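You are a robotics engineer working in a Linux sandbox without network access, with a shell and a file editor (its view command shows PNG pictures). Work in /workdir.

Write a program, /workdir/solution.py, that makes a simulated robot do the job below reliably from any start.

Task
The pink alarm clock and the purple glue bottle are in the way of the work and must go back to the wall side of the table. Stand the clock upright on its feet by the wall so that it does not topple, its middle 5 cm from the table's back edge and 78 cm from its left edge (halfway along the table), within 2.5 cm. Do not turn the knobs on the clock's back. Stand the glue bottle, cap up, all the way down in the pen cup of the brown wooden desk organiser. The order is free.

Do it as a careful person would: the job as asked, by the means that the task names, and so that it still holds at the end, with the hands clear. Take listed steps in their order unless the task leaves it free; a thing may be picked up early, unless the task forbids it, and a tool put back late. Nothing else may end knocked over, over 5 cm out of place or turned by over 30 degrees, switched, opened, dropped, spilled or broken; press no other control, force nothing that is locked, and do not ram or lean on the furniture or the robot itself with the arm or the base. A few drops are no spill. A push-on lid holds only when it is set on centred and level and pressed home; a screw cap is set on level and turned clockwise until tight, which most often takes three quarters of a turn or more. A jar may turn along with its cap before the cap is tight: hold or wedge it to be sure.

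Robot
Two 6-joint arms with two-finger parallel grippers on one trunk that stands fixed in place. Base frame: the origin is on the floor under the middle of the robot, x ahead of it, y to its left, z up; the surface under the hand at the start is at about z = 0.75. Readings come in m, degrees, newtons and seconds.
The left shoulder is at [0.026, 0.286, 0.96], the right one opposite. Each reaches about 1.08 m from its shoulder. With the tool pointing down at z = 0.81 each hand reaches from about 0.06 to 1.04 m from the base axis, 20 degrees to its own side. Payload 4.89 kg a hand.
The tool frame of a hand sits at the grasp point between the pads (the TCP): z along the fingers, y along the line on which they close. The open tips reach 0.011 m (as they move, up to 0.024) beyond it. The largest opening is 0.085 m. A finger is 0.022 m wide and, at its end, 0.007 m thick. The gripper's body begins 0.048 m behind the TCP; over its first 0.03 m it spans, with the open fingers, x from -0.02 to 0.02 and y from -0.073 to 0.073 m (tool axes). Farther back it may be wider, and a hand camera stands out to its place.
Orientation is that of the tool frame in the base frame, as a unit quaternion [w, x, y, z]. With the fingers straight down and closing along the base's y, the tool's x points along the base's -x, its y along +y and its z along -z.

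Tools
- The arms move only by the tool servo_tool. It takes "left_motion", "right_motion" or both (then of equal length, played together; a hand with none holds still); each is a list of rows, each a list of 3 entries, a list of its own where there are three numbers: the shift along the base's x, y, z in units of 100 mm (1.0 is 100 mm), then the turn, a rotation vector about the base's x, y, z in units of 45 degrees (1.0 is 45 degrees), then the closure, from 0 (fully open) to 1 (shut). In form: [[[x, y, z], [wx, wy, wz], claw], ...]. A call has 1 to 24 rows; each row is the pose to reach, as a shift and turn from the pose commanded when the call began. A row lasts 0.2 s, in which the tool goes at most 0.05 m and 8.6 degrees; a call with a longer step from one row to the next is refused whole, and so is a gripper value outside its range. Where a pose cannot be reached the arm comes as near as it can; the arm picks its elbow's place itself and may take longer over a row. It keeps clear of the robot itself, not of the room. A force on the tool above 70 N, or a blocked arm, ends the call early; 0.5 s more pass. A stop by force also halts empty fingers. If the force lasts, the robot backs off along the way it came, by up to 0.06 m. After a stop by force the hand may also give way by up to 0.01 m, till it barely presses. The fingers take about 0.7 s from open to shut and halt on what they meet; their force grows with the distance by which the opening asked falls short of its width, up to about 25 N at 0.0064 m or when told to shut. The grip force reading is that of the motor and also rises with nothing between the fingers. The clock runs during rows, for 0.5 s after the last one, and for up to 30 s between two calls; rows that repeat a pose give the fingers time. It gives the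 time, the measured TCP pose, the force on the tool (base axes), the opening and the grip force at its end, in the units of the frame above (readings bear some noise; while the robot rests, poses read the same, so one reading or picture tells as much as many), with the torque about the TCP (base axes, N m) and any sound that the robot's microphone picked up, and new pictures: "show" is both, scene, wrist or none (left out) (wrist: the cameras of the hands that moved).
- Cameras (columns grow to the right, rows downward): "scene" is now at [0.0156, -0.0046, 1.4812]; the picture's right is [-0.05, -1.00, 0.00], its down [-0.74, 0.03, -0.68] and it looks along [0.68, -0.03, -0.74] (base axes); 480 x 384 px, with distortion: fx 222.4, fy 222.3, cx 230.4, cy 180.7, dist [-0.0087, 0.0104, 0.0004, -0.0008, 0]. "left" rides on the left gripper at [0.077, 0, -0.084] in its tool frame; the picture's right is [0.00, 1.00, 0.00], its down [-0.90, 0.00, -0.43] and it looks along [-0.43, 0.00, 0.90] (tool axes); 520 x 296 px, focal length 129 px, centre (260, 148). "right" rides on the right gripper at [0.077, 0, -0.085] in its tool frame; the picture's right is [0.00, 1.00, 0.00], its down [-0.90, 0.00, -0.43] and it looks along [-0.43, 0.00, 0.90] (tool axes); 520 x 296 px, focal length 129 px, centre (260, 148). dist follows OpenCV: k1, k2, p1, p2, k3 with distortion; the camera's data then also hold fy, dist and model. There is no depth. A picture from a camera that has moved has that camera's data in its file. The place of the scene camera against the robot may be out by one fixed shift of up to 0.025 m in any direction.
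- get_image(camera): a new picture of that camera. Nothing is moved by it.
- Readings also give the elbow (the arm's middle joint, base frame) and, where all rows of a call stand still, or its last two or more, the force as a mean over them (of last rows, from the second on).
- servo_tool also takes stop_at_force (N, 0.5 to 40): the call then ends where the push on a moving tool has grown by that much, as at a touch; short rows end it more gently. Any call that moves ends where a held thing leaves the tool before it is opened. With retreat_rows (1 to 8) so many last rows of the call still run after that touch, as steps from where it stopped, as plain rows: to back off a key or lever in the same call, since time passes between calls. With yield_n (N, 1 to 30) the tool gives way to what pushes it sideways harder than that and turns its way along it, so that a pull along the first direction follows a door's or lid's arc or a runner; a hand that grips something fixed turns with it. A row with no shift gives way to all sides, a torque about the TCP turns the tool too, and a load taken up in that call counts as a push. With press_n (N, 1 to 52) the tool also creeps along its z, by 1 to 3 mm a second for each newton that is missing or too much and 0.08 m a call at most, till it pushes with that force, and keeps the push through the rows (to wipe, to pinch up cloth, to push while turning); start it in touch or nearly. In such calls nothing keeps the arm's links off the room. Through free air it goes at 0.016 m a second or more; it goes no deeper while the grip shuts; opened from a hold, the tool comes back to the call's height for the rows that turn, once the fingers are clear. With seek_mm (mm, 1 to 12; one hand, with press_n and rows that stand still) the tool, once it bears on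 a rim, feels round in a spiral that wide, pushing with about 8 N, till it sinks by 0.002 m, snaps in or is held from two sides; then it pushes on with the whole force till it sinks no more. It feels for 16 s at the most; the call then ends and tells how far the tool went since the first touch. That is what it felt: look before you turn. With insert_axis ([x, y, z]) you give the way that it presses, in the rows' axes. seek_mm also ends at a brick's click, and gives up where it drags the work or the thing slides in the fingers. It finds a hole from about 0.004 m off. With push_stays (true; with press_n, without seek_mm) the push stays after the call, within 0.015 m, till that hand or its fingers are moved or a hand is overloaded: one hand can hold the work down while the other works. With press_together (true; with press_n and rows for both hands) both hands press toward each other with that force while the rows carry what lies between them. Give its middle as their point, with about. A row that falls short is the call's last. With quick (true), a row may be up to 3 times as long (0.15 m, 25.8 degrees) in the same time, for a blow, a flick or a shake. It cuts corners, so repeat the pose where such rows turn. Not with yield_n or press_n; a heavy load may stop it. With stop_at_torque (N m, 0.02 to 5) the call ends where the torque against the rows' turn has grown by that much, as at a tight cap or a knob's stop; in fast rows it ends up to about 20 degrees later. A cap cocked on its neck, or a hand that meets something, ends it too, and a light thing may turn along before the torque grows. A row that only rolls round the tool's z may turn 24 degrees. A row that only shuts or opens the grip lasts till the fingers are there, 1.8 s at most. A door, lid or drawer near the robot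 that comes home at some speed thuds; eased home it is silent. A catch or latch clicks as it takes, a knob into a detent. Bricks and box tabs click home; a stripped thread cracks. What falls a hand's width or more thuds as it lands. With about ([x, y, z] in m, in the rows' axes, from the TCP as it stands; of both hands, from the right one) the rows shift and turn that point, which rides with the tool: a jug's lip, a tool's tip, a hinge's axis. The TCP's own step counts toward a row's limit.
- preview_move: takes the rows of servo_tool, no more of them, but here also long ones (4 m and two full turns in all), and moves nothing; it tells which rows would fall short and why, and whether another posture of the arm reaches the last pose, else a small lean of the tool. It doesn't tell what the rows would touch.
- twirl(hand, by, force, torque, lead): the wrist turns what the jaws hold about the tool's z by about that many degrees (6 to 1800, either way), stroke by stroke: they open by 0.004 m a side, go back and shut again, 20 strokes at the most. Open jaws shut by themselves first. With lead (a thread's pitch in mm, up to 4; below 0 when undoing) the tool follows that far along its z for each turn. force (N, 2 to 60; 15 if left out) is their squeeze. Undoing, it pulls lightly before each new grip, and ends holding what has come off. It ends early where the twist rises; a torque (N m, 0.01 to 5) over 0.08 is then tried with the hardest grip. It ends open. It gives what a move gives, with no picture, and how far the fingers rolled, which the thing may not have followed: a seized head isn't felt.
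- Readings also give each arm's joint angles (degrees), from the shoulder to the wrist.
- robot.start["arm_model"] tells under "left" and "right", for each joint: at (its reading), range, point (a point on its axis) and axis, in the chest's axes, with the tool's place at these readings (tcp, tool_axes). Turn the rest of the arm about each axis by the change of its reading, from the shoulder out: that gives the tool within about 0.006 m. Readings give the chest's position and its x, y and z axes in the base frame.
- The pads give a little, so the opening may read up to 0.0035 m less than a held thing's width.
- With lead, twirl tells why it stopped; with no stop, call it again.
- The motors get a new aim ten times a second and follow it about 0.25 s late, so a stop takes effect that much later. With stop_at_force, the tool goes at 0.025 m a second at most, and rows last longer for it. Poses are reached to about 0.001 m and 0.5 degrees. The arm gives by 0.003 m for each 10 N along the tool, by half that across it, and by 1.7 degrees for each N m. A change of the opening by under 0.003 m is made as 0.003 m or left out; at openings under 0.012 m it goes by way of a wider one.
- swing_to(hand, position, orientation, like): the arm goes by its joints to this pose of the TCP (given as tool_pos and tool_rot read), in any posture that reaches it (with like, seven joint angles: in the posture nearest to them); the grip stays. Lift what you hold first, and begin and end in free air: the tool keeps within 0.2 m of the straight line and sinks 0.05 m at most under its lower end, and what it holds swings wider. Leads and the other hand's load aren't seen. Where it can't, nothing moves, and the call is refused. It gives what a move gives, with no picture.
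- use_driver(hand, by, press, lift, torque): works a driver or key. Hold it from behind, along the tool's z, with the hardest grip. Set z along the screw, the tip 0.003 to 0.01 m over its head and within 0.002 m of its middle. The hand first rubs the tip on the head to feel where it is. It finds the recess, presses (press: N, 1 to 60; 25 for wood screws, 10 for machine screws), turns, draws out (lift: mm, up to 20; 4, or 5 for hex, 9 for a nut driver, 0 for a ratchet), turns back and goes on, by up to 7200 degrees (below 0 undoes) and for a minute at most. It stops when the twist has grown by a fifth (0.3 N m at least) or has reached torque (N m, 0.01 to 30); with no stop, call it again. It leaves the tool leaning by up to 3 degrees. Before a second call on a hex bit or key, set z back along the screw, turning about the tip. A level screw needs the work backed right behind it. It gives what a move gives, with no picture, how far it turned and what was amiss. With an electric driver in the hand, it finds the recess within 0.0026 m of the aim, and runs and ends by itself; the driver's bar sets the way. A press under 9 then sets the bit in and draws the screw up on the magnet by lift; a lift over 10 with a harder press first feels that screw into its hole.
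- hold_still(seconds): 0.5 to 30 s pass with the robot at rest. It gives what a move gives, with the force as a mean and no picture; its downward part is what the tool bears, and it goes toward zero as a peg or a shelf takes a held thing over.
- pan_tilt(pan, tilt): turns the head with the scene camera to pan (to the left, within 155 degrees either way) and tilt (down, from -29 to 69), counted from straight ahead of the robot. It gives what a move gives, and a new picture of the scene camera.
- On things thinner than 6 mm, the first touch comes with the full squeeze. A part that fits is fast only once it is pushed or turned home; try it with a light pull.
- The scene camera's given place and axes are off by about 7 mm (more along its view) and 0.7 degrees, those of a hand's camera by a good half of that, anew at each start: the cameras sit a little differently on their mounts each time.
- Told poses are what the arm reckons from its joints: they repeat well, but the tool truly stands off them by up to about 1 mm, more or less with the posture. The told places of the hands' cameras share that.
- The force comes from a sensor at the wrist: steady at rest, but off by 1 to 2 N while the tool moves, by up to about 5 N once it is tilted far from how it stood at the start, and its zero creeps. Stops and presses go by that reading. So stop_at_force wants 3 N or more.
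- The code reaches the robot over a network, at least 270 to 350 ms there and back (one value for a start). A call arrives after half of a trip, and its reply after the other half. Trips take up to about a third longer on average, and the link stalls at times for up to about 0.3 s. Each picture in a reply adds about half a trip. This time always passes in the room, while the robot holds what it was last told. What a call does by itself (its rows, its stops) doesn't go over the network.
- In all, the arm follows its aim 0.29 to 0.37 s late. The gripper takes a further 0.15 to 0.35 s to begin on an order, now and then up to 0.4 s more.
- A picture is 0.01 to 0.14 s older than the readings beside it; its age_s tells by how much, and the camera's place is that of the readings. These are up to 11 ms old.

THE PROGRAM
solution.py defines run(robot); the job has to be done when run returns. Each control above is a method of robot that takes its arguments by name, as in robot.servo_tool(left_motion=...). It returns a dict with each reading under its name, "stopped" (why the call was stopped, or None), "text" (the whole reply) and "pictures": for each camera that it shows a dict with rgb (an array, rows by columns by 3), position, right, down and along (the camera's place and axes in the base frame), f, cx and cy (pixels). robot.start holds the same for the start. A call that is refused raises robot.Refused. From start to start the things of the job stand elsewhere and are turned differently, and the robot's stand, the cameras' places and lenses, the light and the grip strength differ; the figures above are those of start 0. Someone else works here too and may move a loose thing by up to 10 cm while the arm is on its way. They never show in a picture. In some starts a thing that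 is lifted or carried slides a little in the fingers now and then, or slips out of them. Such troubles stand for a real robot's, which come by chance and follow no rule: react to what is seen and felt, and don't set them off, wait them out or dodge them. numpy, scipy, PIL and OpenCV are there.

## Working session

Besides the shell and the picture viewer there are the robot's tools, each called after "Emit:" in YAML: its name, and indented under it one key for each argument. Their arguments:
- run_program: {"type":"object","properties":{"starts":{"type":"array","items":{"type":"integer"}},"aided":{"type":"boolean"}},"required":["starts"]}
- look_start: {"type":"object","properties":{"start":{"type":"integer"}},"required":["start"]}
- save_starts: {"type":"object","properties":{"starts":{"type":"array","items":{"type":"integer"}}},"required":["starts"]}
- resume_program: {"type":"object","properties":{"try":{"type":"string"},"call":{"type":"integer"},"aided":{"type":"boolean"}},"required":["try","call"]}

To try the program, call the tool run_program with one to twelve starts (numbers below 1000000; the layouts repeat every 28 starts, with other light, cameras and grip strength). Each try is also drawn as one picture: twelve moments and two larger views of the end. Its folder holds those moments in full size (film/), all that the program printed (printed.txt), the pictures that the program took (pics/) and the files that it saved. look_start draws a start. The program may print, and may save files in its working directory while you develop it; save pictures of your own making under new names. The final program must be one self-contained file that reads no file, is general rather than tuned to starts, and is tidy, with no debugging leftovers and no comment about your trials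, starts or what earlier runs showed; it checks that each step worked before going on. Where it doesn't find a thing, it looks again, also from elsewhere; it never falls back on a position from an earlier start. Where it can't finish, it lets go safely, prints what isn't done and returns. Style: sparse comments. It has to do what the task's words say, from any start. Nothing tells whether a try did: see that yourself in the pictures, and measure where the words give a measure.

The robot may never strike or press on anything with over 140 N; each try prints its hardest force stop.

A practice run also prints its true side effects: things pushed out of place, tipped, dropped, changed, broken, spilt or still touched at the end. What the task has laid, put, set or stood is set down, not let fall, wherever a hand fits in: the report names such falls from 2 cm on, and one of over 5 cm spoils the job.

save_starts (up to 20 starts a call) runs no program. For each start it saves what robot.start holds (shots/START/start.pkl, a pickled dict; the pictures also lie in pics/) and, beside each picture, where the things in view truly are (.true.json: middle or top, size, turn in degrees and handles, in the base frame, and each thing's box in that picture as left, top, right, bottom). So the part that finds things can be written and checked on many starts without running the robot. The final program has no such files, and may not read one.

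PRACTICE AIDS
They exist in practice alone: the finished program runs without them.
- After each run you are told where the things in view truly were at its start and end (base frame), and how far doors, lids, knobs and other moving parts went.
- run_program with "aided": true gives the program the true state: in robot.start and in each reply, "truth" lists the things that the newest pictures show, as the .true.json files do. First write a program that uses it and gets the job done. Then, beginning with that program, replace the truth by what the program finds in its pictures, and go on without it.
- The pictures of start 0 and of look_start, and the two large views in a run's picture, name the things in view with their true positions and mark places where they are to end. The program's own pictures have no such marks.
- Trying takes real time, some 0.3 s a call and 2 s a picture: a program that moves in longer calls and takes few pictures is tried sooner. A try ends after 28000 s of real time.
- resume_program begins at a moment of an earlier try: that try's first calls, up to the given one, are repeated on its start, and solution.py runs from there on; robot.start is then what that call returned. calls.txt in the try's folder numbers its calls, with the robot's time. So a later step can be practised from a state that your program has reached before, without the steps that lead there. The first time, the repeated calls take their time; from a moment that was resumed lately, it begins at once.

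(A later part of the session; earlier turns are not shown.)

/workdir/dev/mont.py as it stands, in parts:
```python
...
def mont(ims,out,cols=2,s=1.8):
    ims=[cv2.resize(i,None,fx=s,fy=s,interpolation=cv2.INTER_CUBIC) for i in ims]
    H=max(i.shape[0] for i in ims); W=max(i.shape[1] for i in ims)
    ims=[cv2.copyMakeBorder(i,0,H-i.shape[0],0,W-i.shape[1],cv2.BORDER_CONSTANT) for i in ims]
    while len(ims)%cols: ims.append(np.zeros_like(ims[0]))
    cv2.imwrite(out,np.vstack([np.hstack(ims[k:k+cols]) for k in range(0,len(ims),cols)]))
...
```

Emit:
run_program:
  starts: [4,0,1,2,3,5]
  aided: true

```text
start 4: the program ran to its end; ended at 99 s after 62 calls; force stops 0; side effects: none; picture: runs/005_start4/film.png
truly, at the start (base frame, m): alarm clock middle [0.46, -0.091, 0.821], turned -90.0 degrees; work table middle [0.599, 0.12, 0.375], turned -90.0 degrees; glue bottle middle [0.392, 0.139, 0.818], turned -168.0 degrees; organiser pen cup top [0.966, -0.134, 0.754], turned -90.0 degrees; checker test key middle [0.588, -0.335, 0.794], slid to -0.0 (shut 0.0, open 0.003); checker power switch middle [0.588, -0.297, 0.791], turned to -12.0 degrees (shut -12.0, open 12.0); clip checker middle [0.615, -0.335, 0.778], turned -90.0 degrees; retainer clip middle [0.628, 0.193, 0.776], turned 36.0 degrees; flexible wire lead middle [0.678, -0.312, 0.754], turned -178.0 degrees; flexible wire lead middle [0.691, -0.318, 0.754], turned 179.0 degrees; flexible wire lead middle [0.704, -0.324, 0.754], turned 177.0 degrees; flexible wire lead middle [0.717, -0.33, 0.754], turned 175.0 degrees; retainer clip middle [0.594, 0.203, 0.767], turned -91.0 degrees; flexible wire lead middle [0.73, -0.312, 0.754], turned 173.0 degrees; smoky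 storage box middle [0.835, -0.415, 0.825], turned -90.0 degrees; insulating tape roll middle [0.8, -0.34, 0.763], turned -90.0 degrees
truly, at the end (base frame, m): alarm clock middle [0.46, -0.091, 0.821], turned -90.0 degrees; work table middle [0.599, 0.12, 0.375], turned -90.0 degrees; glue bottle middle [0.392, 0.139, 0.818], turned -168.0 degrees; organiser pen cup top [0.966, -0.134, 0.754], turned -90.0 degrees; flexible wire lead middle [0.923, 0.23, 0.79], turned -101.0 degrees; flexible wire lead middle [0.917, 0.207, 0.784], turned -115.0 degrees; flexible wire lead middle [0.913, 0.262, 0.788], turned -83.0 degrees; flexible wire lead middle [0.776, 0.086, 0.788], turned 141.0 degrees; parts scale middle [0.575, -0.559, 0.759], turned -90.0 degrees; flexible wire lead middle [0.784, 0.071, 0.786], turned 149.0 degrees; banded lead hank middle [0.893, 0.227, 0.774], turned -90.0 degrees; flexible wire lead middle [0.789, 0.052, 0.788], turned 156.0 degrees; parts scale tare button middle [0.489, -0.614, 0.769], slid to -0.0 (shut 0.0, open 0.002); connector housing middle [0.926, 0.337, 0.778], turned 140.0 degrees; flexible wire lead middle [0.902, 0.289, 0.758], turned -78.0 degrees; flexible wire lead middle [0.772, 0.046, 0.785], turned 158.0 degrees
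truly, parts that move: checker test key slides from 0 (shut) to 3 (open) mm: -0 at the start, -0 to -0 on the way, -0 at the end; checker power switch turns from -12 (shut) to 12 (open) degrees: -12 at the start, -12 to -12 on the way, -12 at the end; alarm switch slides from 0 (shut) to 9 (open) mm: 0 at the start, 0 to 0 on the way, 0 at the end; clock alarm knob turns from 0 (shut) to 360 (open) degrees: -0 at the start, -0 to -0 on the way, -0 at the end; clock time knob turns from 0 (shut) to 360 (open) degrees: -0 at the start, -0 to -0 on the way, -0 at the end; organiser upper drawer slides from 0 (shut) to 42 (open) mm: 0 at the start, 0 to 0 on the way, 0 at the end; organiser lower drawer slides from 0 (shut) to 42 (open) mm: 0 at the start, 0 to 0 on the way, 0 at the end; parts scale tare button slides from 0 (shut) to 2 (open) mm: -0 at the start, -0 to -0 on the way, -0 at the end
61.3, 96.1, 90.0, 113.5] [-0.3, 0.1, 0.0]
move right [ 0.707 -0.074  0.983] err [-0.0002 -0.0001  0.0006] rot 0.2 None [10.3, 29.8, 0.0, 79.3, 113.4, 68.2, 11.3] [0.2, 0.9, 0.4]
move right [0.707 0.114 0.983] err [-0.0005 -0.0145 -0.0009] rot 3.4 None [33.9, 70.2, 0.0, 1.2, 60.7, 105.3, 35.3] [0.2, -1.0, -0.3]
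move right [0.679 0.02  0.955] err [ 0.0002 -0.001   0.0004] rot 0.3 None [26.6, 35.1, 0.0, 74.2, 118.0, 94.5, 26.5] [0.1, 0.7, 0.2]
move right [ 0.849 -0.2    1.1  ] err [-0.0003  0.0002 -0.0002] rot 0.3 None [7.4, 29.4, 0.0, 73.7, 137.8, 94.0, 5.9] [0.2, 0.0, 0.6]
grip right 0.3 0.0592 0.1 [0.1, 0.2, 0.2]
grip right 0.65 0.0304 0.1 [0.0, 0.3, 0.3]
grip right 1.0 0.0 32.6 [0.1, 0.3, 0.2]
grip right 0.0 0.0851 0.0 [0.1, 0.4, 0.2]
move right [ 0.55 -0.5   1.1 ] err [0.0001 0.0005 0.0005] rot 0.3 None [-25.0, -1.7, 0.0, 98.0, 96.6, 89.9, -24.9] [0.0, 0.2, -0.1]
move left [0.704 0.14  1.021] err [-0.0002 -0.0001 -0.0007] rot 0.2 None [12.5, 28.7, 0.0, 71.6, 100.2, 90.1, 12.4] [-0.8, -0.1, 0.7]
move left [0.598 0.14  0.99 ] err [0.0004 0.0006 0.0013] rot 0.5 None [17.5, 10.4, 0.0, 111.7, 146.1, 97.1, 16.3] [0.6, 0.0, -0.7]
move left [0.789 0.14  0.967] err [ 0.0002 -0.0009 -0.0009] rot 0.0 None [10.1, 59.4, 0.0, 23.0, 62.8, 86.6, 9.5] [-1.0, 0.4, 0.8]
move left [0.671 0.13  0.993] err [-0.      0.0004  0.0005] rot 0.3 None [17.2, 25.0, 0.0, 82.9, 111.9, 99.2, 66.8] [0.0, 0.0, -0.1]
move left [0.679 0.118 1.022] err [ 0.0002 -0.0002  0.0001] rot 0.1 None [18.2, 29.5, 0.0, 69.9, 96.2, 99.5, 108.6] [-0.7, 0.5, 0.0]
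move left [0.671 0.15  0.993] err [-0.0004  0.0007  0.    ] rot 0.2 None [9.8, 20.6, 0.0, 90.4, 118.8, 83.6, -39.6] [-0.7, -0.1, 1.8]
move left [0.679 0.115 1.021] err [-0.0004 -0.0009 -0.    ] rot 0.2 None [15.1, 27.0, 0.0, 74.1, 101.0, 90.0, -75.0] [-0.7, -0.2, 0.4]
move left [0.707 0.046 0.983] err [ 0.      0.0004 -0.0001] rot 0.0 None [26.0, 44.2, 0.0, 51.5, 85.8, 109.7, 27.7] [0.0, -0.2, 0.0]
move left [0.707 0.234 0.983] err [0.0007 0.0006 0.0003] rot 0.3 None [-3.5, 24.0, 0.0, 86.7, 109.5, 68.0, -3.7] [-1.2, 0.0, 1.3]
move left [0.679 0.14  0.955] err [-0.0001  0.0002  0.    ] rot 0.4 None [14.0, 24.4, 0.0, 91.2, 125.1, 92.8, 13.8] [0.3, 0.6, 1.2]
move left [0.849 0.2   1.1  ] err [ 0.     -0.0005 -0.0004] rot 0.4 None [7.4, 29.5, 0.0, 73.4, 137.4, 94.0, 6.2] [-0.1, 0.7, 0.3]
grip left 0.3 0.0592 0.1 [0.2, 0.0, 0.1]
grip left 0.65 0.0304 0.0 [0.4, -0.4, 0.0]
grip left 1.0 0.0 32.1 [0.7, 0.2, 0.2]
grip left 0.0 0.0851 0.0 [0.6, -0.1, 0.0]

start 0: the program ran to its end; ended at 105 s after 62 calls; force stops 0; side effects: none; picture: runs/005_start0/film.png
truly, at the start (base frame, m): alarm clock middle [0.51, -0.241, 0.821], turned -90.0 degrees; work table middle [0.648, -0.03, 0.375], turned -90.0 degrees; glue bottle middle [0.293, 0.082, 0.818], turned -15.0 degrees; organiser pen cup top [1.016, -0.284, 0.754], turned -90.0 degrees; flexible wire lead middle [0.591, -0.014, 0.754], turned 80.0 degrees; checker power switch middle [0.638, -0.447, 0.791], turned to -12.0 degrees (shut -12.0, open 12.0); stiff wire lead middle [0.79, 0.232, 0.769], turned -173.0 degrees; checker test key middle [0.638, -0.485, 0.794], slid to -0.0 (shut 0.0, open 0.003); stiff wire lead middle [0.791, 0.246, 0.765], turned 159.0 degrees; alarm switch middle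 [0.532, -0.236, 0.831], slid to 0.0 (shut 0.0, open 0.009); flexible wire lead middle [0.662, 0.312, 0.754], turned 26.0 degrees; stiff wire lead middle [0.745, 0.29, 0.77], turned -11.0 degrees; stiff wire lead middle [0.765, 0.271, 0.766], turned -35.0 degrees; clock time knob middle [0.533, -0.257, 0.813], turned to -0.0 degrees (shut 0.0, open 360.0); stiff wire lead middle [0.777, 0.286, 0.772], turned -168.0 degrees; stiff wire lead middle [0.757, 0.299, 0.77], turned -167.0 degrees
truly, at the end (base frame, m): alarm clock middle [0.51, -0.241, 0.821], turned -90.0 degrees; work table middle [0.648, -0.03, 0.375], turned -90.0 degrees; glue bottle middle [0.293, 0.082, 0.818], turned -15.0 degrees; organiser pen cup top [1.016, -0.284, 0.754], turned -90.0 degrees; checker power switch middle [0.638, -0.447, 0.791], turned to -12.0 degrees (shut -12.0, open 12.0); flexible wire lead middle [0.963, 0.112, 0.788], turned -83.0 degrees; connector housing middle [0.976, 0.187, 0.778], turned 140.0 degrees; connector housing middle [0.957, 0.21, 0.77], turned -179.0 degrees; connector housing middle [0.961, 0.185, 0.77], turned 6.0 degrees; connector housing middle [0.98, 0.228, 0.771], turned 54.0 degrees; flexible wire lead middle [0.973, 0.08, 0.79], turned -101.0 degrees; connector housing middle [0.951, 0.189, 0.762], turned 46.0 degrees; rework tray middle [0.553, -0.527, 0.763], turned -90.0 degrees; connector housing middle [0.99, 0.166, 0.77], turned -80.0 degrees; connector housing middle [1.007, 0.195, 0.77], turned -53.0 degrees; connector housing middle [0.926, 0.199, 0.754], turned 174.0 degrees
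truly, parts that move: checker power switch turns from -12 (shut) to 12 (open) degrees: -12 at the start, -12 to -12 on the way, -12 at the end; checker test key slides from 0 (shut) to 3 (open) mm: -0 at the start, -0 to -0 on the way, -0 at the end; alarm switch slides from 0 (shut) to 9 (open) mm: 0 at the start, 0 to 0 on the way, 0 at the end; clock time knob turns from 0 (shut) to 360 (open) degrees: -0 at the start, -0 to -0 on the way, -0 at the end; clock alarm knob turns from 0 (shut) to 360 (open) degrees: -0 at the start, -0 to -0 on the way, -0 at the end; organiser upper drawer slides from 0 (shut) to 42 (open) mm: 0 at the start, 0 to 0 on the way, 0 at the end
6 -0.224  0.983] err [-0.0005  0.     -0.0001] rot 0.4 None [-2.4, 30.6, 0.0, 76.8, 106.4, 67.9, -2.9] [-0.3, -0.2, 0.8]
move right [ 0.756 -0.036  0.983] err [-0.0004 -0.0002  0.0005] rot 0.5 None [25.3, 53.4, 0.0, 35.1, 78.7, 110.2, 26.8] [-1.0, -1.3, -0.9]
move right [ 0.728 -0.13   0.955] err [0.0002 0.0001 0.0002] rot 0.2 None [13.6, 30.4, 0.0, 82.1, 122.4, 92.2, 13.4] [-0.2, 0.1, 0.0]
move right [ 0.898 -0.2    1.1  ] err [ 0.0004 -0.0002 -0.0005] rot 0.5 None [7.0, 36.5, 0.0, 62.2, 133.0, 94.1, 5.9] [-0.7, -0.1, -0.2]
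grip right 0.3 0.0592 0.1 [-0.9, 0.1, -0.6]
grip right 0.65 0.0299 0.1 [-0.9, -0.1, -0.6]
grip right 1.0 0.0 19.1 [-0.9, 0.2, -0.6]
grip right 0.0 0.0853 0.1 [-0.8, 0.0, -0.4]
move right [ 0.55 -0.5   1.1 ] err [-0.0007  0.0005 -0.0002] rot 0.4 None [-25.0, -1.8, 0.0, 98.2, 96.6, 89.8, -25.1] [0.3, -0.4, 0.3]
move left [ 0.753 -0.01   1.021] err [-0.0001 -0.     -0.    ] rot 0.2 None [22.4, 47.5, 0.0, 40.1, 87.5, 90.1, 22.4] [0.7, 0.8, -0.2]
move left [ 0.647 -0.01   0.99 ] err [-0.      0.0006  0.0001] rot 0.3 None [29.6, 26.2, 0.0, 89.6, 138.1, 102.1, 27.2] [0.9, -0.1, 0.0]
move left [ 0.838 -0.01   0.967] err [-0.0462 -0.0002  0.0058] rot 11.2 None [20.4, 69.5, 0.0, 3.2, 64.4, 86.8, 20.1] [0.3, -0.2, -0.3]
move left [ 0.72  -0.02   0.993] err [-0.0001  0.0004 -0.0004] rot 0.5 None [26.9, 42.7, 0.0, 53.8, 98.8, 99.5, 77.1] [0.7, 0.7, -0.2]
move left [ 0.728 -0.032  1.022] err [-0.0001 -0.0003 -0.0004] rot 0.3 None [27.2, 51.0, 0.0, 33.2, 79.7, 98.7, 117.4] [-0.1, 0.0, -0.1]
move left [ 0.72  -0.     0.993] err [-0.0003  0.0006 -0.0005] rot 0.4 None [21.1, 35.6, 0.0, 67.7, 112.5, 85.1, -28.8] [0.3, -0.1, -0.2]
move left [ 0.728 -0.035  1.021] err [-0.0001 -0.0003  0.0005] rot 0.3 None [24.8, 46.1, 0.0, 42.6, 88.5, 90.1, -64.9] [0.3, 0.4, -0.8]
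move left [ 0.756 -0.104  0.983] err [-0.0093  0.0207  0.0102] rot 26.6 None [31.7, 69.7, 0.0, 1.4, 66.1, 105.8, 6.0] [0.2, 0.2, 0.2]
move left [0.756 0.084 0.983] err [-0.0001 -0.0004 -0.001 ] rot 0.3 None [8.9, 35.7, 0.0, 70.0, 109.3, 68.0, 9.8] [0.6, 0.0, -0.8]
move left [ 0.728 -0.01   0.955] err [-0.      0.0015  0.0009] rot 0.3 None [24.2, 39.5, 0.0, 66.7, 115.5, 94.1, 24.0] [0.5, 0.0, -0.8]
move left [0.898 0.2   1.1  ] err [-0.0004 -0.002   0.0006] rot 0.5 None [7.2, 36.4, 0.0, 62.3, 133.2, 94.4, 5.6] [0.4, -0.2, -0.4]
grip left 0.3 0.0592 0.0 [0.6, -0.4, -0.2]
grip left 0.65 0.0292 0.0 [0.6, -0.3, -0.4]
grip left 1.0 0.0 18.4 [0.6, -0.1, -0.3]
grip left 0.0 0.0853 0.0 [0.7, -0.1, -0.3]

start 1: the program ran to its end; ended at 101 s after 62 calls; force stops 0; side effects: none; picture: runs/005_start1/film.png
truly, at the start (base frame, m): alarm clock middle [0.51, -0.091, 0.821], turned -90.0 degrees; work table middle [0.649, 0.12, 0.375], turned -90.0 degrees; glue bottle middle [0.354, 0.021, 0.818], turned 148.0 degrees; organiser pen cup top [1.016, -0.134, 0.754], turned -90.0 degrees; pass tray middle [0.553, -0.197, 0.763], turned -90.0 degrees; glue bottle cap middle [0.354, 0.021, 0.88], turned 148.0 degrees; checker power switch middle [0.638, -0.297, 0.791], turned to -12.0 degrees (shut -12.0, open 12.0); checker test key middle [0.638, -0.335, 0.794], slid to -0.0 (shut 0.0, open 0.003); flexible wire lead middle [0.591, 0.137, 0.754], turned 80.0 degrees; banded lead hank middle [0.661, 0.042, 0.769], turned -90.0 degrees; clip checker middle [0.665, -0.335, 0.778], turned -90.0 degrees; flexible wire lead middle [0.625, 0.01, 0.783], turned 122.0 degrees; rework tray middle [0.553, -0.377, 0.763], turned -90.0 degrees; flexible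 wire lead middle [0.651, 0.01, 0.775], turned 135.0 degrees; flexible wire lead middle [0.741, -0.318, 0.754], turned 179.0 degrees; flexible wire lead middle [0.754, -0.324, 0.754], turned 177.0 degrees
truly, at the end (base frame, m): alarm clock middle [0.51, -0.091, 0.821], turned -90.0 degrees; work table middle [0.649, 0.12, 0.375], turned -90.0 degrees; glue bottle middle [0.354, 0.021, 0.818], turned 148.0 degrees; organiser pen cup top [1.016, -0.134, 0.754], turned -90.0 degrees; flexible wire lead middle [0.973, 0.231, 0.79], turned -101.0 degrees; flexible wire lead middle [0.966, 0.208, 0.784], turned -115.0 degrees; flexible wire lead middle [0.963, 0.262, 0.788], turned -83.0 degrees; flexible wire lead middle [0.826, 0.086, 0.788], turned 142.0 degrees; flexible wire lead middle [0.834, 0.071, 0.786], turned 149.0 degrees; banded lead hank middle [0.943, 0.227, 0.774], turned -90.0 degrees; flexible wire lead middle [0.839, 0.052, 0.788], turned 156.0 degrees; parts scale middle [0.625, -0.559, 0.759], turned -90.0 degrees; connector housing middle [0.976, 0.337, 0.778], turned 140.0 degrees; flexible wire lead middle [0.952, 0.289, 0.758], turned -78.0 degrees; flexible wire lead middle [0.822, 0.046, 0.785], turned 158.0 degrees; connector housing middle [0.961, 0.336, 0.77], turned 6.0 degrees
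truly, parts that move: checker power switch turns from -12 (shut) to 12 (open) degrees: -12 at the start, -12 to -12 on the way, -12 at the end; checker test key slides from 0 (shut) to 3 (open) mm: -0 at the start, -0 to -0 on the way, -0 at the end; clock alarm knob turns from 0 (shut) to 360 (open) degrees: -0 at the start, -0 to -0 on the way, -0 at the end; clock time knob turns from 0 (shut) to 360 (open) degrees: -0 at the start, -0 to -0 on the way, -0 at the end; alarm switch slides from 0 (shut) to 9 (open) mm: 0 at the start, 0 to 0 on the way, 0 at the end; organiser upper drawer slides from 0 (shut) to 42 (open) mm: 0 at the start, 0 to 0 on the way, 0 at the end; organiser lower drawer slides from 0 (shut) to 42 (open) mm: 0 at the start, 0 to 0 on the way, 0 at the end
 [0.2, -0.6, 0.2]
move right [ 0.757 -0.074  0.983] err [ 0.0003  0.0003 -0.0001] rot 0.2 None [9.7, 36.3, 0.0, 68.8, 109.1, 68.1, 10.3] [-1.2, 0.3, -0.4]
move right [0.757 0.114 0.983] err [-0.0004 -0.0445  0.0001] rot 10.4 None [29.0, 69.1, 0.0, 3.4, 66.8, 100.2, 29.7] [0.0, 0.1, 0.1]
move right [0.729 0.02  0.955] err [-0.     -0.0003  0.    ] rot 0.3 None [25.0, 40.9, 0.0, 64.4, 114.1, 94.3, 24.7] [0.9, 0.3, -0.2]
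move right [ 0.899 -0.2    1.1  ] err [-0.0002  0.0005  0.0001] rot 0.5 None [6.9, 36.3, 0.0, 62.8, 134.1, 93.8, 5.2] [0.2, 0.3, -0.5]
grip right 0.3 0.0593 0.2 [0.4, 0.1, -0.4]
grip right 0.65 0.0304 0.1 [0.3, 0.1, -0.5]
grip right 1.0 0.0 24.3 [0.5, 0.3, -0.6]
grip right 0.0 0.0851 0.1 [0.4, 0.3, -0.4]
move right [ 0.55 -0.5   1.1 ] err [ 0.      0.0001 -0.0001] rot 0.2 None [-24.9, -1.6, 0.0, 97.9, 96.4, 89.9, -24.8] [0.0, -0.2, 1.1]
move left [0.754 0.14  1.021] err [-0.0002 -0.0005  0.0001] rot 0.2 None [11.7, 35.6, 0.0, 60.5, 96.0, 90.1, 11.7] [0.4, -0.6, -0.6]
move left [0.648 0.14  0.99 ] err [0.0001 0.0003 0.0001] rot 0.2 None [16.1, 15.9, 0.0, 104.9, 144.8, 96.6, 14.7] [0.4, -1.1, -0.4]
move left [0.839 0.14  0.967] err [-0.0149  0.      0.0009] rot 3.9 None [9.8, 68.8, 0.0, 4.3, 57.2, 87.4, 9.4] [-0.4, -0.3, -0.5]
move left [0.721 0.13  0.993] err [-0.0003  0.0002  0.0003] rot 0.4 None [16.0, 30.9, 0.0, 73.9, 109.0, 98.8, 65.4] [0.6, -0.4, -0.6]
move left [0.729 0.118 1.022] err [ 0.0002  0.0005 -0.0001] rot 0.3 None [16.9, 36.2, 0.0, 59.3, 92.4, 99.5, 107.3] [-0.5, -0.1, -0.4]
move left [0.721 0.15  0.993] err [-0.0001 -0.0005 -0.0001] rot 0.1 None [9.2, 26.8, 0.0, 81.2, 115.7, 83.4, -40.4] [-0.2, -0.3, 0.8]
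move left [0.729 0.115 1.021] err [-0.0004 -0.      0.0005] rot 0.1 None [14.0, 33.4, 0.0, 64.0, 97.4, 89.9, -75.9] [0.1, -0.2, -0.4]
move left [0.757 0.046 0.983] err [0.0002 0.0005 0.0003] rot 0.2 None [24.5, 52.5, 0.0, 36.7, 79.6, 110.0, 26.0] [-0.3, 0.3, -0.8]
move left [0.757 0.234 0.983] err [-0.0005 -0.0009  0.    ] rot 0.4 None [-3.2, 30.4, 0.0, 77.1, 106.4, 67.7, -3.2] [0.5, -0.3, 0.8]
move left [0.729 0.14  0.955] err [ 0.0004  0.0005 -0.0002] rot 0.5 None [12.7, 30.2, 0.0, 82.2, 121.8, 92.0, 12.7] [0.4, 0.1, -0.4]
move left [0.899 0.2   1.1  ] err [ 0.      0.0004 -0.0009] rot 0.4 None [7.0, 36.5, 0.0, 62.5, 133.7, 94.2, 5.4] [-0.5, -1.7, -0.1]
grip left 0.3 0.0593 0.1 [-0.6, -1.6, -0.5]
grip left 0.65 0.0293 0.0 [-0.5, -2.1, -0.3]
grip left 1.0 0.0 24.8 [-0.6, -1.7, -0.2]
grip left 0.0 0.0851 0.1 [-0.7, -2.0, 0.1]

start 2: the program ran to its end; ended at 99 s after 62 calls; force stops 0; side effects: none; picture: runs/005_start2/film.png
truly, at the start (base frame, m): alarm clock middle [0.46, -0.091, 0.821], turned -90.0 degrees; work table middle [0.599, 0.12, 0.375], turned -90.0 degrees; glue bottle middle [0.328, -0.082, 0.818], turned -136.0 degrees; organiser pen cup top [0.966, -0.134, 0.754], turned -90.0 degrees; checker test key middle [0.588, -0.335, 0.794], slid to -0.0 (shut 0.0, open 0.003); checker power switch middle [0.588, -0.297, 0.791], turned to -12.0 degrees (shut -12.0, open 12.0); clip checker middle [0.615, -0.335, 0.778], turned -90.0 degrees; flexible wire lead middle [0.691, -0.318, 0.754], turned 179.0 degrees; flexible wire lead middle [0.678, -0.312, 0.754], turned -178.0 degrees; flexible wire lead middle [0.704, -0.324, 0.754], turned 177.0 degrees; flexible wire lead middle [0.717, -0.33, 0.754], turned 175.0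 degrees; smoky storage box middle [0.835, -0.415, 0.825], turned -90.0 degrees; flexible wire lead middle [0.73, -0.312, 0.754], turned 173.0 degrees; insulating tape roll middle [0.805, -0.407, 0.763], turned -90.0 degrees; insulating tape roll middle [0.8, -0.34, 0.763], turned -90.0 degrees; rework tray middle [0.503, -0.377, 0.763], turned -90.0 degrees
truly, at the end (base frame, m): alarm clock middle [0.46, -0.091, 0.821], turned -90.0 degrees; work table middle [0.599, 0.12, 0.375], turned -90.0 degrees; glue bottle middle [0.328, -0.082, 0.818], turned -136.0 degrees; organiser pen cup top [0.966, -0.134, 0.754], turned -90.0 degrees; flexible wire lead middle [0.923, 0.23, 0.79], turned -101.0 degrees; flexible wire lead middle [0.917, 0.207, 0.784], turned -115.0 degrees; flexible wire lead middle [0.913, 0.262, 0.788], turned -83.0 degrees; flexible wire lead middle [0.776, 0.086, 0.788], turned 141.0 degrees; parts scale middle [0.575, -0.559, 0.759], turned -90.0 degrees; flexible wire lead middle [0.784, 0.071, 0.786], turned 149.0 degrees; banded lead hank middle [0.893, 0.227, 0.774], turned -90.0 degrees; flexible wire lead middle [0.789, 0.052, 0.788], turned 156.0 degrees; parts scale tare button middle [0.489, -0.614, 0.769], slid to -0.0 (shut 0.0, open 0.002); connector housing middle [0.926, 0.337, 0.778], turned 140.0 degrees; flexible wire lead middle [0.902, 0.289, 0.758], turned -78.0 degrees; flexible wire lead middle [0.772, 0.046, 0.785], turned 158.0 degrees
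truly, parts that move: checker test key slides from 0 (shut) to 3 (open) mm: -0 at the start, -0 to -0 on the way, -0 at the end; checker power switch turns from -12 (shut) to 12 (open) degrees: -12 at the start, -12 to -12 on the way, -12 at the end; alarm switch slides from 0 (shut) to 9 (open) mm: 0 at the start, 0 to 0 on the way, 0 at the end; clock alarm knob turns from 0 (shut) to 360 (open) degrees: -0 at the start, -0 to -0 on the way, -0 at the end; clock time knob turns from 0 (shut) to 360 (open) degrees: -0 at the start, -0 to -0 on the way, -0 at the end; organiser upper drawer slides from 0 (shut) to 42 (open) mm: 0 at the start, 0 to 0 on the way, 0 at the end; organiser lower drawer slides from 0 (shut) to 42 (open) mm: 0 at the start, 0 to 0 on the way, 0 at the end; parts scale tare button slides from 0 (shut) to 2 (open) mm: -0 at the start, -0 to -0 on the way, -0 at the end
, 89.8, 113.7] [0.1, 0.2, -0.2]
move right [ 0.707 -0.074  0.983] err [ 0.0001 -0.0004  0.0001] rot 0.4 None [10.4, 29.9, 0.0, 79.3, 113.6, 68.4, 11.1] [0.0, 0.0, -0.6]
move right [0.707 0.114 0.983] err [-0.0003 -0.0153  0.0005] rot 3.7 None [33.8, 69.0, 0.0, 3.2, 61.7, 105.0, 35.3] [0.2, -0.3, 1.3]
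move right [0.679 0.02  0.955] err [ 0.0002 -0.0011 -0.0008] rot 0.3 None [26.6, 35.1, 0.0, 74.2, 118.1, 94.4, 26.2] [0.1, -1.1, 0.1]
move right [ 0.849 -0.2    1.1  ] err [-0.0004  0.0001  0.0011] rot 0.2 None [7.4, 29.4, 0.0, 73.6, 137.8, 94.1, 6.0] [-0.1, -2.1, 0.4]
grip right 0.3 0.0592 0.1 [-0.4, -2.0, 0.2]
grip right 0.65 0.03 0.0 [-0.2, -2.0, 0.2]
grip right 1.0 0.0 17.5 [-0.4, -1.9, 0.2]
grip right 0.0 0.0848 0.0 [-0.3, -1.8, 0.2]
move right [ 0.55 -0.5   1.1 ] err [ 0.0001  0.0002 -0.0011] rot 0.4 None [-24.9, -1.7, 0.0, 98.2, 96.8, 89.9, -25.2] [-0.3, -0.3, -0.2]
move left [0.704 0.14  1.021] err [-0.0004 -0.0008 -0.    ] rot 0.1 None [12.5, 28.7, 0.0, 71.5, 100.0, 90.0, 12.5] [-0.3, 0.0, -0.5]
move left [0.598 0.14  0.99 ] err [0.0002 0.0008 0.0003] rot 0.4 None [17.8, 10.5, 0.0, 111.8, 146.2, 97.7, 16.2] [0.3, -1.2, 0.3]
move left [0.789 0.14  0.967] err [ 0.0001 -0.0003 -0.0007] rot 0.5 None [10.0, 59.4, 0.0, 23.2, 62.8, 86.2, 9.3] [0.2, 0.9, 1.2]
move left [0.671 0.13  0.993] err [0.0004 0.0005 0.0007] rot 0.3 None [17.2, 25.1, 0.0, 82.7, 111.6, 99.1, 67.0] [-0.4, 0.0, 0.3]
move left [0.679 0.118 1.022] err [-0.0002 -0.0001  0.    ] rot 0.2 None [18.2, 29.4, 0.0, 70.1, 96.4, 99.6, 108.3] [-0.3, -0.4, 0.3]
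move left [0.671 0.15  0.993] err [0.0003 0.0001 0.0001] rot 0.3 None [10.0, 20.7, 0.0, 90.2, 118.8, 83.8, -39.7] [0.3, 0.1, 0.1]
move left [0.679 0.115 1.021] err [-0.0007 -0.0003 -0.0004] rot 0.3 None [15.1, 26.9, 0.0, 74.2, 100.9, 89.9, -75.0] [-0.3, 0.3, 0.1]
move left [0.707 0.046 0.983] err [-0.0002  0.0003  0.0005] rot 0.5 None [26.1, 44.4, 0.0, 51.3, 85.5, 110.2, 28.0] [-0.3, -0.9, 0.6]
move left [0.707 0.234 0.983] err [ 0.0001 -0.0003 -0.0002] rot 0.5 None [-3.6, 24.2, 0.0, 86.4, 108.9, 67.6, -4.3] [0.2, 1.7, 0.1]
move left [0.679 0.14  0.955] err [0.0008 0.0004 0.    ] rot 0.5 None [13.8, 24.4, 0.0, 91.4, 125.6, 92.5, 14.1] [-0.1, -0.5, -0.6]
move left [0.849 0.2   1.1  ] err [-0.0009 -0.0003  0.0002] rot 0.6 None [7.5, 29.5, 0.0, 73.3, 137.2, 94.5, 6.2] [0.0, -0.4, 0.1]
grip left 0.3 0.0592 0.2 [0.0, 0.0, 0.3]
grip left 0.65 0.0304 0.0 [0.0, -0.3, 0.0]
grip left 1.0 0.0 16.9 [0.1, -0.2, 0.1]
grip left 0.0 0.0852 0.1 [0.4, -0.2, 0.1]

start 3: the program ran to its end; ended at 103 s after 62 calls; force stops 0; side effects: none; picture: runs/005_start3/film.png
truly, at the start (base frame, m): alarm clock middle [0.46, -0.141, 0.821], turned -90.0 degrees; work table middle [0.599, 0.07, 0.375], turned -90.0 degrees; glue bottle middle [0.423, 0.136, 0.818], turned 127.0 degrees; organiser pen cup top [0.966, -0.184, 0.754], turned -90.0 degrees; checker power switch middle [0.588, -0.347, 0.791], turned to -12.0 degrees (shut -12.0, open 12.0); checker test key middle [0.588, -0.385, 0.794], slid to -0.0 (shut 0.0, open 0.003); alarm switch middle [0.482, -0.136, 0.831], slid to 0.0 (shut 0.0, open 0.009); clock time knob middle [0.483, -0.157, 0.813], turned to -0.0 degrees (shut 0.0, open 360.0); clip checker middle [0.615, -0.385, 0.778], turned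 -90.0 degrees; pass tray middle [0.503, -0.247, 0.763], turned -90.0 degrees; clock alarm knob middle [0.483, -0.125, 0.813], turned to -0.0 degrees (shut 0.0, open 360.0); flexible wire lead middle [0.678, -0.362, 0.754], turned -178.0 degrees; flexible wire lead middle [0.691, -0.368, 0.754], turned 179.0 degrees; flexible wire lead middle [0.704, -0.374, 0.754], turned 177.0 degrees; flexible wire lead middle [0.73, -0.362, 0.754], turned 173.0 degrees; flexible wire lead middle [0.717, -0.38, 0.754], turned 175.0 degrees
truly, at the end (base frame, m): alarm clock middle [0.46, -0.141, 0.821], turned -90.0 degrees; work table middle [0.599, 0.07, 0.375], turned -90.0 degrees; glue bottle middle [0.423, 0.136, 0.818], turned 127.0 degrees; organiser pen cup top [0.966, -0.184, 0.754], turned -90.0 degrees; flexible wire lead middle [0.913, 0.212, 0.788], turned -83.0 degrees; flexible wire lead middle [0.923, 0.18, 0.79], turned -101.0 degrees; flexible wire lead middle [0.917, 0.157, 0.784], turned -115.0 degrees; connector housing middle [0.926, 0.287, 0.778], turned 140.0 degrees; connector housing middle [0.911, 0.285, 0.77], turned 6.0 degrees; checker power switch middle [0.588, -0.347, 0.791], turned to -12.0 degrees (shut -12.0, open 12.0); banded lead hank middle [0.893, 0.177, 0.774], turned -90.0 degrees; connector housing middle [0.94, 0.266, 0.77], turned -80.0 degrees; flexible wire lead middle [0.902, 0.239, 0.758], turned -78.0 degrees; connector housing middle [0.907, 0.31, 0.77], turned -179.0 degrees; connector housing middle [0.901, 0.289, 0.762], turned 46.0 degrees; flexible wire lead middle [0.861, 0.275, 0.754], turned -72.0 degrees
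truly, parts that move: checker power switch turns from -12 (shut) to 12 (open) degrees: -12 at the start, -12 to -12 on the way, -12 at the end; checker test key slides from 0 (shut) to 3 (open) mm: -0 at the start, -0 to -0 on the way, -0 at the end; alarm switch slides from 0 (shut) to 9 (open) mm: 0 at the start, 0 to 0 on the way, 0 at the end; clock time knob turns from 0 (shut) to 360 (open) degrees: -0 at the start, -0 to -0 on the way, -0 at the end; clock alarm knob turns from 0 (shut) to 360 (open) degrees: -0 at the start, -0 to -0 on the way, -0 at the end; organiser upper drawer slides from 0 (shut) to 42 (open) mm: 0 at the start, 0 to 0 on the way, 0 at the end; organiser lower drawer slides from 0 (shut) to 42 (open) mm: 0 at the start, 0 to 0 on the way, 0 at the end
 109.7] [-0.1, 0.3, -0.2]
move right [ 0.707 -0.124  0.983] err [ 0.0006 -0.0001 -0.0007] rot 0.4 None [6.1, 27.7, 0.0, 82.3, 112.5, 67.9, 6.4] [0.4, 1.2, 0.2]
move right [0.707 0.064 0.983] err [-0.0005 -0.0018  0.001 ] rot 0.3 None [32.7, 60.2, 0.0, 21.3, 69.1, 108.6, 34.8] [-0.3, -1.2, 0.0]
move right [ 0.679 -0.03   0.955] err [-0.0002  0.0005 -0.0001] rot 0.1 None [23.0, 31.3, 0.0, 80.5, 121.0, 93.9, 22.6] [0.2, 0.9, 0.1]
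move right [ 0.849 -0.2    1.1  ] err [ 0.0002  0.001  -0.001 ] rot 0.1 None [7.5, 29.6, 0.0, 73.6, 138.0, 94.3, 6.1] [0.1, 0.6, 0.0]
grip right 0.3 0.0592 0.1 [0.0, 0.5, -0.1]
grip right 0.65 0.0301 0.0 [0.3, 0.7, 0.0]
grip right 1.0 0.0 28.2 [0.2, 0.6, -0.1]
grip right 0.0 0.0851 0.0 [0.3, 0.7, 0.1]
move right [ 0.55 -0.5   1.1 ] err [-0.0001  0.0007  0.0002] rot 0.4 None [-25.0, -1.8, 0.0, 98.0, 96.5, 89.7, -25.0] [0.1, 0.5, 0.6]
move left [0.704 0.09  1.021] err [ 0.0004 -0.     -0.    ] rot 0.0 None [16.4, 31.7, 0.0, 66.7, 98.5, 90.0, 16.4] [0.4, 0.4, -0.3]
move left [0.598 0.09  0.99 ] err [-0.0009  0.0007  0.0003] rot 0.2 None [22.8, 13.7, 0.0, 107.4, 144.5, 99.1, 20.9] [0.0, 0.0, -1.3]
move left [0.789 0.09  0.967] err [ 0.     -0.0002 -0.0007] rot 0.2 None [13.3, 69.6, 0.0, 2.8, 52.9, 85.4, 12.4] [0.1, 0.6, 0.8]
move left [0.671 0.08  0.993] err [ 0.0004 -0.0002  0.0006] rot 0.2 None [21.3, 28.5, 0.0, 77.3, 108.9, 99.3, 71.0] [0.9, -0.3, -0.8]
move left [0.679 0.068 1.022] err [ 0.0002  0.     -0.0003] rot 0.3 None [22.0, 33.3, 0.0, 63.8, 93.2, 99.4, 112.6] [0.8, 0.0, -1.2]
move left [0.671 0.1   0.993] err [-0.      0.0001  0.0003] rot 0.4 None [14.5, 23.4, 0.0, 86.5, 118.2, 84.5, -35.4] [-0.4, 0.1, 0.5]
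move left [0.679 0.065 1.021] err [-0.0005 -0.0002  0.0003] rot 0.3 None [18.9, 30.2, 0.0, 69.2, 99.4, 89.7, -70.9] [0.0, 0.4, -0.9]
move left [ 0.707 -0.004  0.983] err [-0.0003 -0.0002 -0.0001] rot 0.2 None [29.1, 50.2, 0.0, 40.5, 79.4, 109.0, 31.1] [0.6, 0.5, -0.6]
move left [0.707 0.184 0.983] err [0.0009 0.0003 0.    ] rot 0.3 None [0.9, 25.5, 0.0, 84.9, 110.7, 67.8, 0.8] [-1.3, 0.4, 1.7]
move left [0.679 0.09  0.955] err [ 0.0002 -0.0001  0.0004] rot 0.3 None [18.2, 27.3, 0.0, 86.8, 123.5, 93.2, 18.1] [-0.1, 0.7, -0.6]
move left [0.849 0.2   1.1  ] err [-0.0003  0.0006 -0.0005] rot 0.1 None [7.4, 29.5, 0.0, 73.7, 137.8, 94.3, 6.1] [0.0, -0.2, -1.2]
grip left 0.3 0.0592 0.0 [-0.3, 0.0, -1.4]
grip left 0.65 0.0304 0.0 [-0.3, 0.0, -1.4]
grip left 1.0 0.0 27.6 [-0.5, -0.1, -1.4]
grip left 0.0 0.0851 0.1 [-0.3, 0.1, -1.1]

start 5: the program ran to its end; ended at 101 s after 62 calls; force stops 0; side effects: none; picture: runs/005_start5/film.png
truly, at the start (base frame, m): alarm clock middle [0.46, -0.091, 0.821], turned -90.0 degrees; work table middle [0.599, 0.12, 0.375], turned -90.0 degrees; glue bottle middle [0.27, -0.063, 0.818], turned 150.0 degrees; organiser pen cup top [0.966, -0.134, 0.754], turned -90.0 degrees; checker test key middle [0.588, -0.335, 0.794], slid to -0.0 (shut 0.0, open 0.003); checker power switch middle [0.588, -0.297, 0.791], turned to -12.0 degrees (shut -12.0, open 12.0); clip checker middle [0.615, -0.335, 0.778], turned -90.0 degrees; flexible wire lead middle [0.678, -0.312, 0.754], turned -178.0 degrees; flexible wire lead middle [0.691, -0.318, 0.754], turned 179.0 degrees; flexible wire lead middle [0.704, -0.324, 0.754], turned 177.0 degrees; flexible wire lead middle [0.717, -0.33, 0.754], turned 175.0 degrees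; flexible wire lead middle [0.731, -0.312, 0.754], turned 173.0 degrees; smoky storage box middle [0.835, -0.415, 0.825], turned -90.0 degrees; insulating tape roll middle [0.8, -0.34, 0.763], turned -90.0 degrees; insulating tape roll middle [0.805, -0.407, 0.763], turned -90.0 degrees; rework tray middle [0.503, -0.377, 0.763], turned -90.0 degrees
truly, at the end (base frame, m): alarm clock middle [0.46, -0.091, 0.821], turned -90.0 degrees; work table middle [0.599, 0.12, 0.375], turned -90.0 degrees; glue bottle middle [0.27, -0.063, 0.818], turned 150.0 degrees; organiser pen cup top [0.966, -0.134, 0.754], turned -90.0 degrees; flexible wire lead middle [0.923, 0.231, 0.79], turned -101.0 degrees; flexible wire lead middle [0.916, 0.208, 0.784], turned -115.0 degrees; flexible wire lead middle [0.913, 0.262, 0.788], turned -83.0 degrees; flexible wire lead middle [0.776, 0.086, 0.788], turned 142.0 degrees; parts scale middle [0.575, -0.559, 0.759], turned -90.0 degrees; flexible wire lead middle [0.784, 0.071, 0.786], turned 149.0 degrees; banded lead hank middle [0.893, 0.227, 0.774], turned -90.0 degrees; flexible wire lead middle [0.789, 0.052, 0.788], turned 156.0 degrees; parts scale tare button middle [0.489, -0.614, 0.769], slid to -0.0 (shut 0.0, open 0.002); connector housing middle [0.926, 0.337, 0.778], turned 140.0 degrees; flexible wire lead middle [0.902, 0.289, 0.758], turned -78.0 degrees; flexible wire lead middle [0.772, 0.046, 0.785], turned 158.0 degrees
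truly, parts that move: checker test key slides from 0 (shut) to 3 (open) mm: -0 at the start, -0 to -0 on the way, -0 at the end; checker power switch turns from -12 (shut) to 12 (open) degrees: -12 at the start, -12 to -12 on the way, -12 at the end; alarm switch slides from 0 (shut) to 9 (open) mm: 0 at the start, 0 to 0 on the way, 0 at the end; clock alarm knob turns from 0 (shut) to 360 (open) degrees: -0 at the start, -0 to -0 on the way, -0 at the end; clock time knob turns from 0 (shut) to 360 (open) degrees: -0 at the start, -0 to -0 on the way, -0 at the end; organiser upper drawer slides from 0 (shut) to 42 (open) mm: 0 at the start, 0 to 0 on the way, 0 at the end; organiser lower drawer slides from 0 (shut) to 42 (open) mm: 0 at the start, 0 to 0 on the way, 0 at the end; parts scale tare button slides from 0 (shut) to 2 (open) mm: -0 at the start, -0 to -0 on the way, -0 at the end
.5] [-0.1, 0.3, -0.3]
move right [ 0.707 -0.074  0.983] err [0.0002 0.     0.0005] rot 0.2 None [10.5, 30.0, 0.0, 78.9, 113.0, 68.6, 11.1] [0.2, 1.1, -0.3]
move right [0.707 0.114 0.983] err [-0.0008 -0.0132 -0.0007] rot 3.4 None [34.1, 70.1, 0.0, 1.3, 60.9, 105.5, 35.4] [-0.5, -0.2, 0.1]
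move right [0.679 0.02  0.955] err [ 0.0005 -0.0006  0.0006] rot 0.1 None [26.6, 35.1, 0.0, 74.1, 118.0, 94.4, 26.3] [-0.1, 0.3, 0.6]
move right [ 0.849 -0.2    1.1  ] err [-0.0007  0.      0.    ] rot 0.6 None [7.3, 29.4, 0.0, 73.5, 137.4, 93.8, 5.9] [-1.8, 0.7, 0.8]
grip right 0.3 0.0591 0.1 [-1.8, 0.8, 1.0]
grip right 0.65 0.0305 0.1 [-1.7, 0.8, 0.7]
grip right 1.0 0.0 23.7 [-1.7, 0.8, 0.6]
grip right 0.0 0.0853 0.0 [-1.6, 0.9, 0.6]
move right [ 0.55 -0.5   1.1 ] err [ 0.0002  0.0007 -0.0005] rot 0.3 None [-24.8, -1.7, 0.0, 98.1, 96.7, 90.0, -24.8] [-0.4, 0.3, -0.1]
move left [0.704 0.14  1.021] err [ 0.      0.0001 -0.0004] rot 0.1 None [12.5, 28.7, 0.0, 71.5, 100.2, 90.0, 12.4] [-0.2, 0.2, 0.2]
move left [0.598 0.14  0.99 ] err [ 0.0012 -0.0007 -0.0003] rot 0.1 None [17.7, 10.7, 0.0, 111.5, 146.2, 97.4, 16.1] [-0.5, 0.6, 0.6]
move left [0.789 0.14  0.967] err [-0.0015  0.0011  0.0013] rot 0.2 None [10.0, 58.7, 0.0, 24.1, 63.3, 86.5, 9.6] [0.7, -0.4, 0.6]
move left [0.671 0.13  0.993] err [ 0.0003 -0.0001  0.0004] rot 0.1 None [17.3, 25.1, 0.0, 82.7, 111.8, 99.2, 66.8] [-1.2, -0.4, 0.5]
move left [0.679 0.118 1.022] err [ 0.0008 -0.0005 -0.0005] rot 0.2 None [18.2, 29.6, 0.0, 69.9, 96.4, 99.6, 108.5] [-0.8, -0.2, 0.0]
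move left [0.671 0.15  0.993] err [ 0.0003  0.0002 -0.0004] rot 0.4 None [10.0, 20.7, 0.0, 90.4, 119.0, 83.8, -39.7] [0.7, -0.2, 0.1]
move left [0.679 0.115 1.021] err [-0.001  -0.0004 -0.0001] rot 0.2 None [15.1, 26.9, 0.0, 74.2, 101.0, 90.0, -74.8] [-0.6, 0.2, -0.1]
move left [0.707 0.046 0.983] err [ 0.0007  0.0005 -0.0002] rot 0.1 None [25.9, 44.3, 0.0, 51.5, 85.8, 109.6, 27.7] [-1.5, -1.4, -0.3]
move left [0.707 0.234 0.983] err [-0.0008 -0.      0.0008] rot 0.3 None [-3.4, 24.0, 0.0, 86.5, 109.0, 68.3, -3.8] [1.0, 0.5, 0.1]
move left [0.679 0.14  0.955] err [ 0.0008  0.0005 -0.0001] rot 0.5 None [13.7, 24.5, 0.0, 91.2, 125.1, 92.1, 13.6] [-0.4, 0.6, 0.3]
move left [0.849 0.2   1.1  ] err [ 0.0001 -0.0004 -0.0008] rot 0.1 None [7.5, 29.5, 0.0, 73.6, 137.8, 94.3, 6.2] [-0.6, 0.5, -0.2]
grip left 0.3 0.0591 0.0 [-0.3, 0.7, 0.1]
grip left 0.65 0.0292 0.0 [-0.3, 0.5, 0.2]
grip left 1.0 0.0 22.5 [-0.3, 0.6, 0.0]
grip left 0.0 0.0853 0.1 [-0.3, 0.6, 0.1]
```

```bash
cd /workdir; cat > dev/ba.py <<'E'
import numpy as np, cv2, pickle, sys, itertools
from scipy.spatial.transform import Rotation as Rot
from scipy.optimize import least_squares
A=np.radians(25.5)
RC0=np.array([[0,1,0],[-np.cos(A),0,-np.sin(A)],[-np.sin(A),0,np.cos(A)]]).T
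PC0=np.array([0.077,0,-0.085])
def told(p):
    M=np.array([p['right'],p['down'],p['along']]).T
    u,_,v=np.linalg.svd(M); return np.array(p['position']),u@v
def cam(p,x):
    c,R=told(p)
    return c+R@x[:3], R@Rot.from_rotvec(x[3:6]).as_matrix()
def proj(p,x,P):
    c,R=cam(p,x); q=(P-c)@R
    return q[...,:2]/q[...,2:]*p['f']*(1+(x[6] if len(x)>6 else 0))+[p['cx']-0.5,p['cy']-0.5]
def rect(p,x,x0,y0,W,H,res,z=0.75,flags=cv2.INTER_CUBIC):
    g=np.stack(np.meshgrid(y0-np.arange(W)*res,x0-np.arange(H)*res),-1)
    P=np.concatenate([g[...,::-1],np.full((H,W,1),z)],-1)
    uv=proj(p,x,P).astype(np.float32)
    return cv2.remap(p['rgb'],uv[...,0],uv[...,1],flags),uv
def solve(pics,freef=False):
    x=np.zeros(7 if freef else 6)
    ref=pics[0]; c0,_=told(ref)
    x0,y0,W,H,res=c0[0]+0.3,c0[1]+0.4,534,334,0.0015
    for it in range(3):
        Rs=[rect(p,x,x0,y0,W,H,res,0.757) for p in pics]
        G=[];OK=[]
        for im,uv in Rs:
            g=cv2.cvtColor(im,cv2.COLOR_RGB2GRAY).astype(np.float32)
            g=(g-cv2.GaussianBlur(g,(0,0),6)); g=g/(np.sqrt(cv2.GaussianBlur(g*g,(0,0),8))+4)
            G.append(np.clip(128+45*g,0,255).astype(np.uint8))
            ok=(uv[...,0]>4)&(uv[...,0]<515)&(uv[...,1]>4)&(uv[...,1]<160)
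            OK.append(cv2.erode(ok.astype(np.uint8),np.ones((15,15),np.uint8)))
        obs=[]
        for r in (0,1,2):
            pts=cv2.goodFeaturesToTrack(G[r],250,0.05,8,mask=OK[r],blockSize=7)
            if pts is None: continue
            tr=np.full((len(pts),len(pics),2),np.nan)
            for j in range(len(pics)):
                q,st,_=cv2.calcOpticalFlowPyrLK(G[r],G[j],pts,None,winSize=(17,17),maxLevel=2)
                b,st2,_=cv2.calcOpticalFlowPyrLK(G[j],G[r],q,None,winSize=(17,17),maxLevel=2)
                for k in range(len(pts)):
                    u,v=q[k,0]
                    if not(st[k] and st2[k] and np.linalg.norm(b[k]-pts[k])<0.3 and 0<=u<W-1 and 0<=v<H-1 and OK[j][int(v),int(u)]): continue
                    a=cv2.getRectSubPix(G[r],(15,15),tuple(map(float,pts[k,0]))).ravel();bb=cv2.getRectSubPix(G[j],(15,15),(float(u),float(v))).ravel()
                    if np.corrcoef(a,bb)[0,1]<0.8: continue
                    tr[k,j]=proj(pics[j],x,np.array([x0-v*res,y0-u*res,0.757]))
            obs.append(tr[np.isfinite(tr[...,0]).sum(1)>=4])
        obs=np.concatenate(obs); m=np.isfinite(obs[...,0]); o=np.nan_to_num(obs)
        def res_(x,w):
            Am=np.zeros((len(o),3,3));bm=np.zeros((len(o),3))
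            for j,p in enumerate(pics):
                c,R=cam(p,x); d=np.c_[(o[:,j]-[p['cx']-.5,p['cy']-.5])/(p['f']*(1+(x[6] if freef else 0))),np.ones(len(o))]@R.T; d/=np.linalg.norm(d,axis=1)[:,None]
                Q=(np.eye(3)-d[:,:,None]*d[:,None,:])*w[:,j,None,None]; Am+=Q; bm+=Q@c
            P=np.linalg.solve(Am+1e-9*np.eye(3),bm[...,None])[...,0]
            return np.stack([proj(p,x,P)-o[:,j] for j,p in enumerate(pics)],1),P
        w=m.astype(float)
        for k in range(4):
            x=least_squares(lambda x:(res_(x,w)[0]*np.sqrt(w)[...,None]).ravel(),x,x_scale=0.003).x
            e,P=res_(x,w); e=np.linalg.norm(e,axis=-1); w=m/(1+(e/0.3)**2)
    zs=np.sort(P[:,2])
    return x,np.median(e[m]),len(o),np.percentile(zs,[5,20,50])
if __name__=='__main__':
    out={}
    for s in (4,0,1,2,3,5):
        L=pickle.load(open(f'runs/005_start{s}/log.pkl','rb'))
        for h in('right','left'):
            pics=[l[1] for l in L if l[0]==h][:10]
            x,e,n,z=solve(pics); out[s,h]=x
            print(s,h,np.round(x[:3]*1e3,1),np.round(np.degrees(x[3:6]),2),round(e,3),n,np.round(z,4))
    pickle.dump(out,open('dev/cal.pkl','wb'))
    x,e,n,z=solve(pics,True); print(np.round(x[:3]*1e3,1),np.round(np.degrees(x[3:6]),2),x[6],e)
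E
time python3 dev/ba.py
```

```text
4 right [-0.5 -2.8  2.7] [-0.02 -0.36  0.15] 0.165 335 [0.7526 0.7541 0.7605]
4 left [-2.1  0.7 -6.3] [-0.21 -0.17 -0.21] 0.128 241 [0.7509 0.7519 0.7567]
0 right [ 1.  -1.7  3. ] [-0.06  0.2  -0.07] 0.128 228 [0.7524 0.7539 0.7592]
0 left [-2.6 -6.8  5.8] [-0.1  -0.14 -0.11] 0.111 198 [0.7501 0.7513 0.7566]
1 right [-1.8  0.4  0.4] [-0.22 -0.54  0.25] 0.114 244 [0.7522 0.7541 0.7591]
1 left [-1.9  2.2  4.3] [-0.3  -0.01 -0.2 ] 0.151 277 [0.751  0.752  0.7572]
2 right [1.  0.2 9.4] [-0.28 -0.27  0.08] 0.121 135 [0.7533 0.7544 0.7594]
2 left [-4.6 -1.5  3.3] [ 0.04  0.36 -0.29] 0.153 236 [0.751  0.7522 0.757 ]
3 right [-0.3  1.1  0.8] [0.22 0.07 0.04] 0.14 275 [0.7534 0.7548 0.7594]
3 left [ 2.9  4.8 -3.5] [ 0.17 -0.07 -0.16] 0.188 267 [0.7509 0.7527 0.7591]
5 right [ 3.7 -1.8  2.4] [-0.1  -0.03  0.22] 0.172 358 [0.7528 0.7545 0.7619]
5 left [2.3 0.4 3. ] [-0.04  0.11  0.09] 0.129 176 [0.7509 0.7519 0.7566]
[2.3 0.5 2.9] [-0.05  0.09  0.1 ] -0.0009296340203510141 0.1260842850145318
real	0m33.537s
user	0m36.978s
sys	0m3.546s
```

```bash
cd /workdir; cat > dev/fing0.py <<'E'
import sys; sys.path.insert(0,'dev')
from ba import *; from mont import mont
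C=pickle.load(open('dev/cal.pkl','rb'))
ims=[]
for s,h in ((4,'left'),(2,'right'),(0,'left'),(3,'left')):
    L=pickle.load(open(f'runs/005_start{s}/log.pkl','rb'))
    l=[l for l in L if l[0]==h][10]; p=l[1]
    q=l[2].get(h+'_tool_rot')
    im=p['rgb'][140:,40:480,::-1].copy()
    im=((im/255.)**0.7*255).astype(np.uint8)
    ims.append(im)
mont(ims,'/tmp/a.png',1,3)
E
python3 dev/fing0.py
```

```text
(no output)
```

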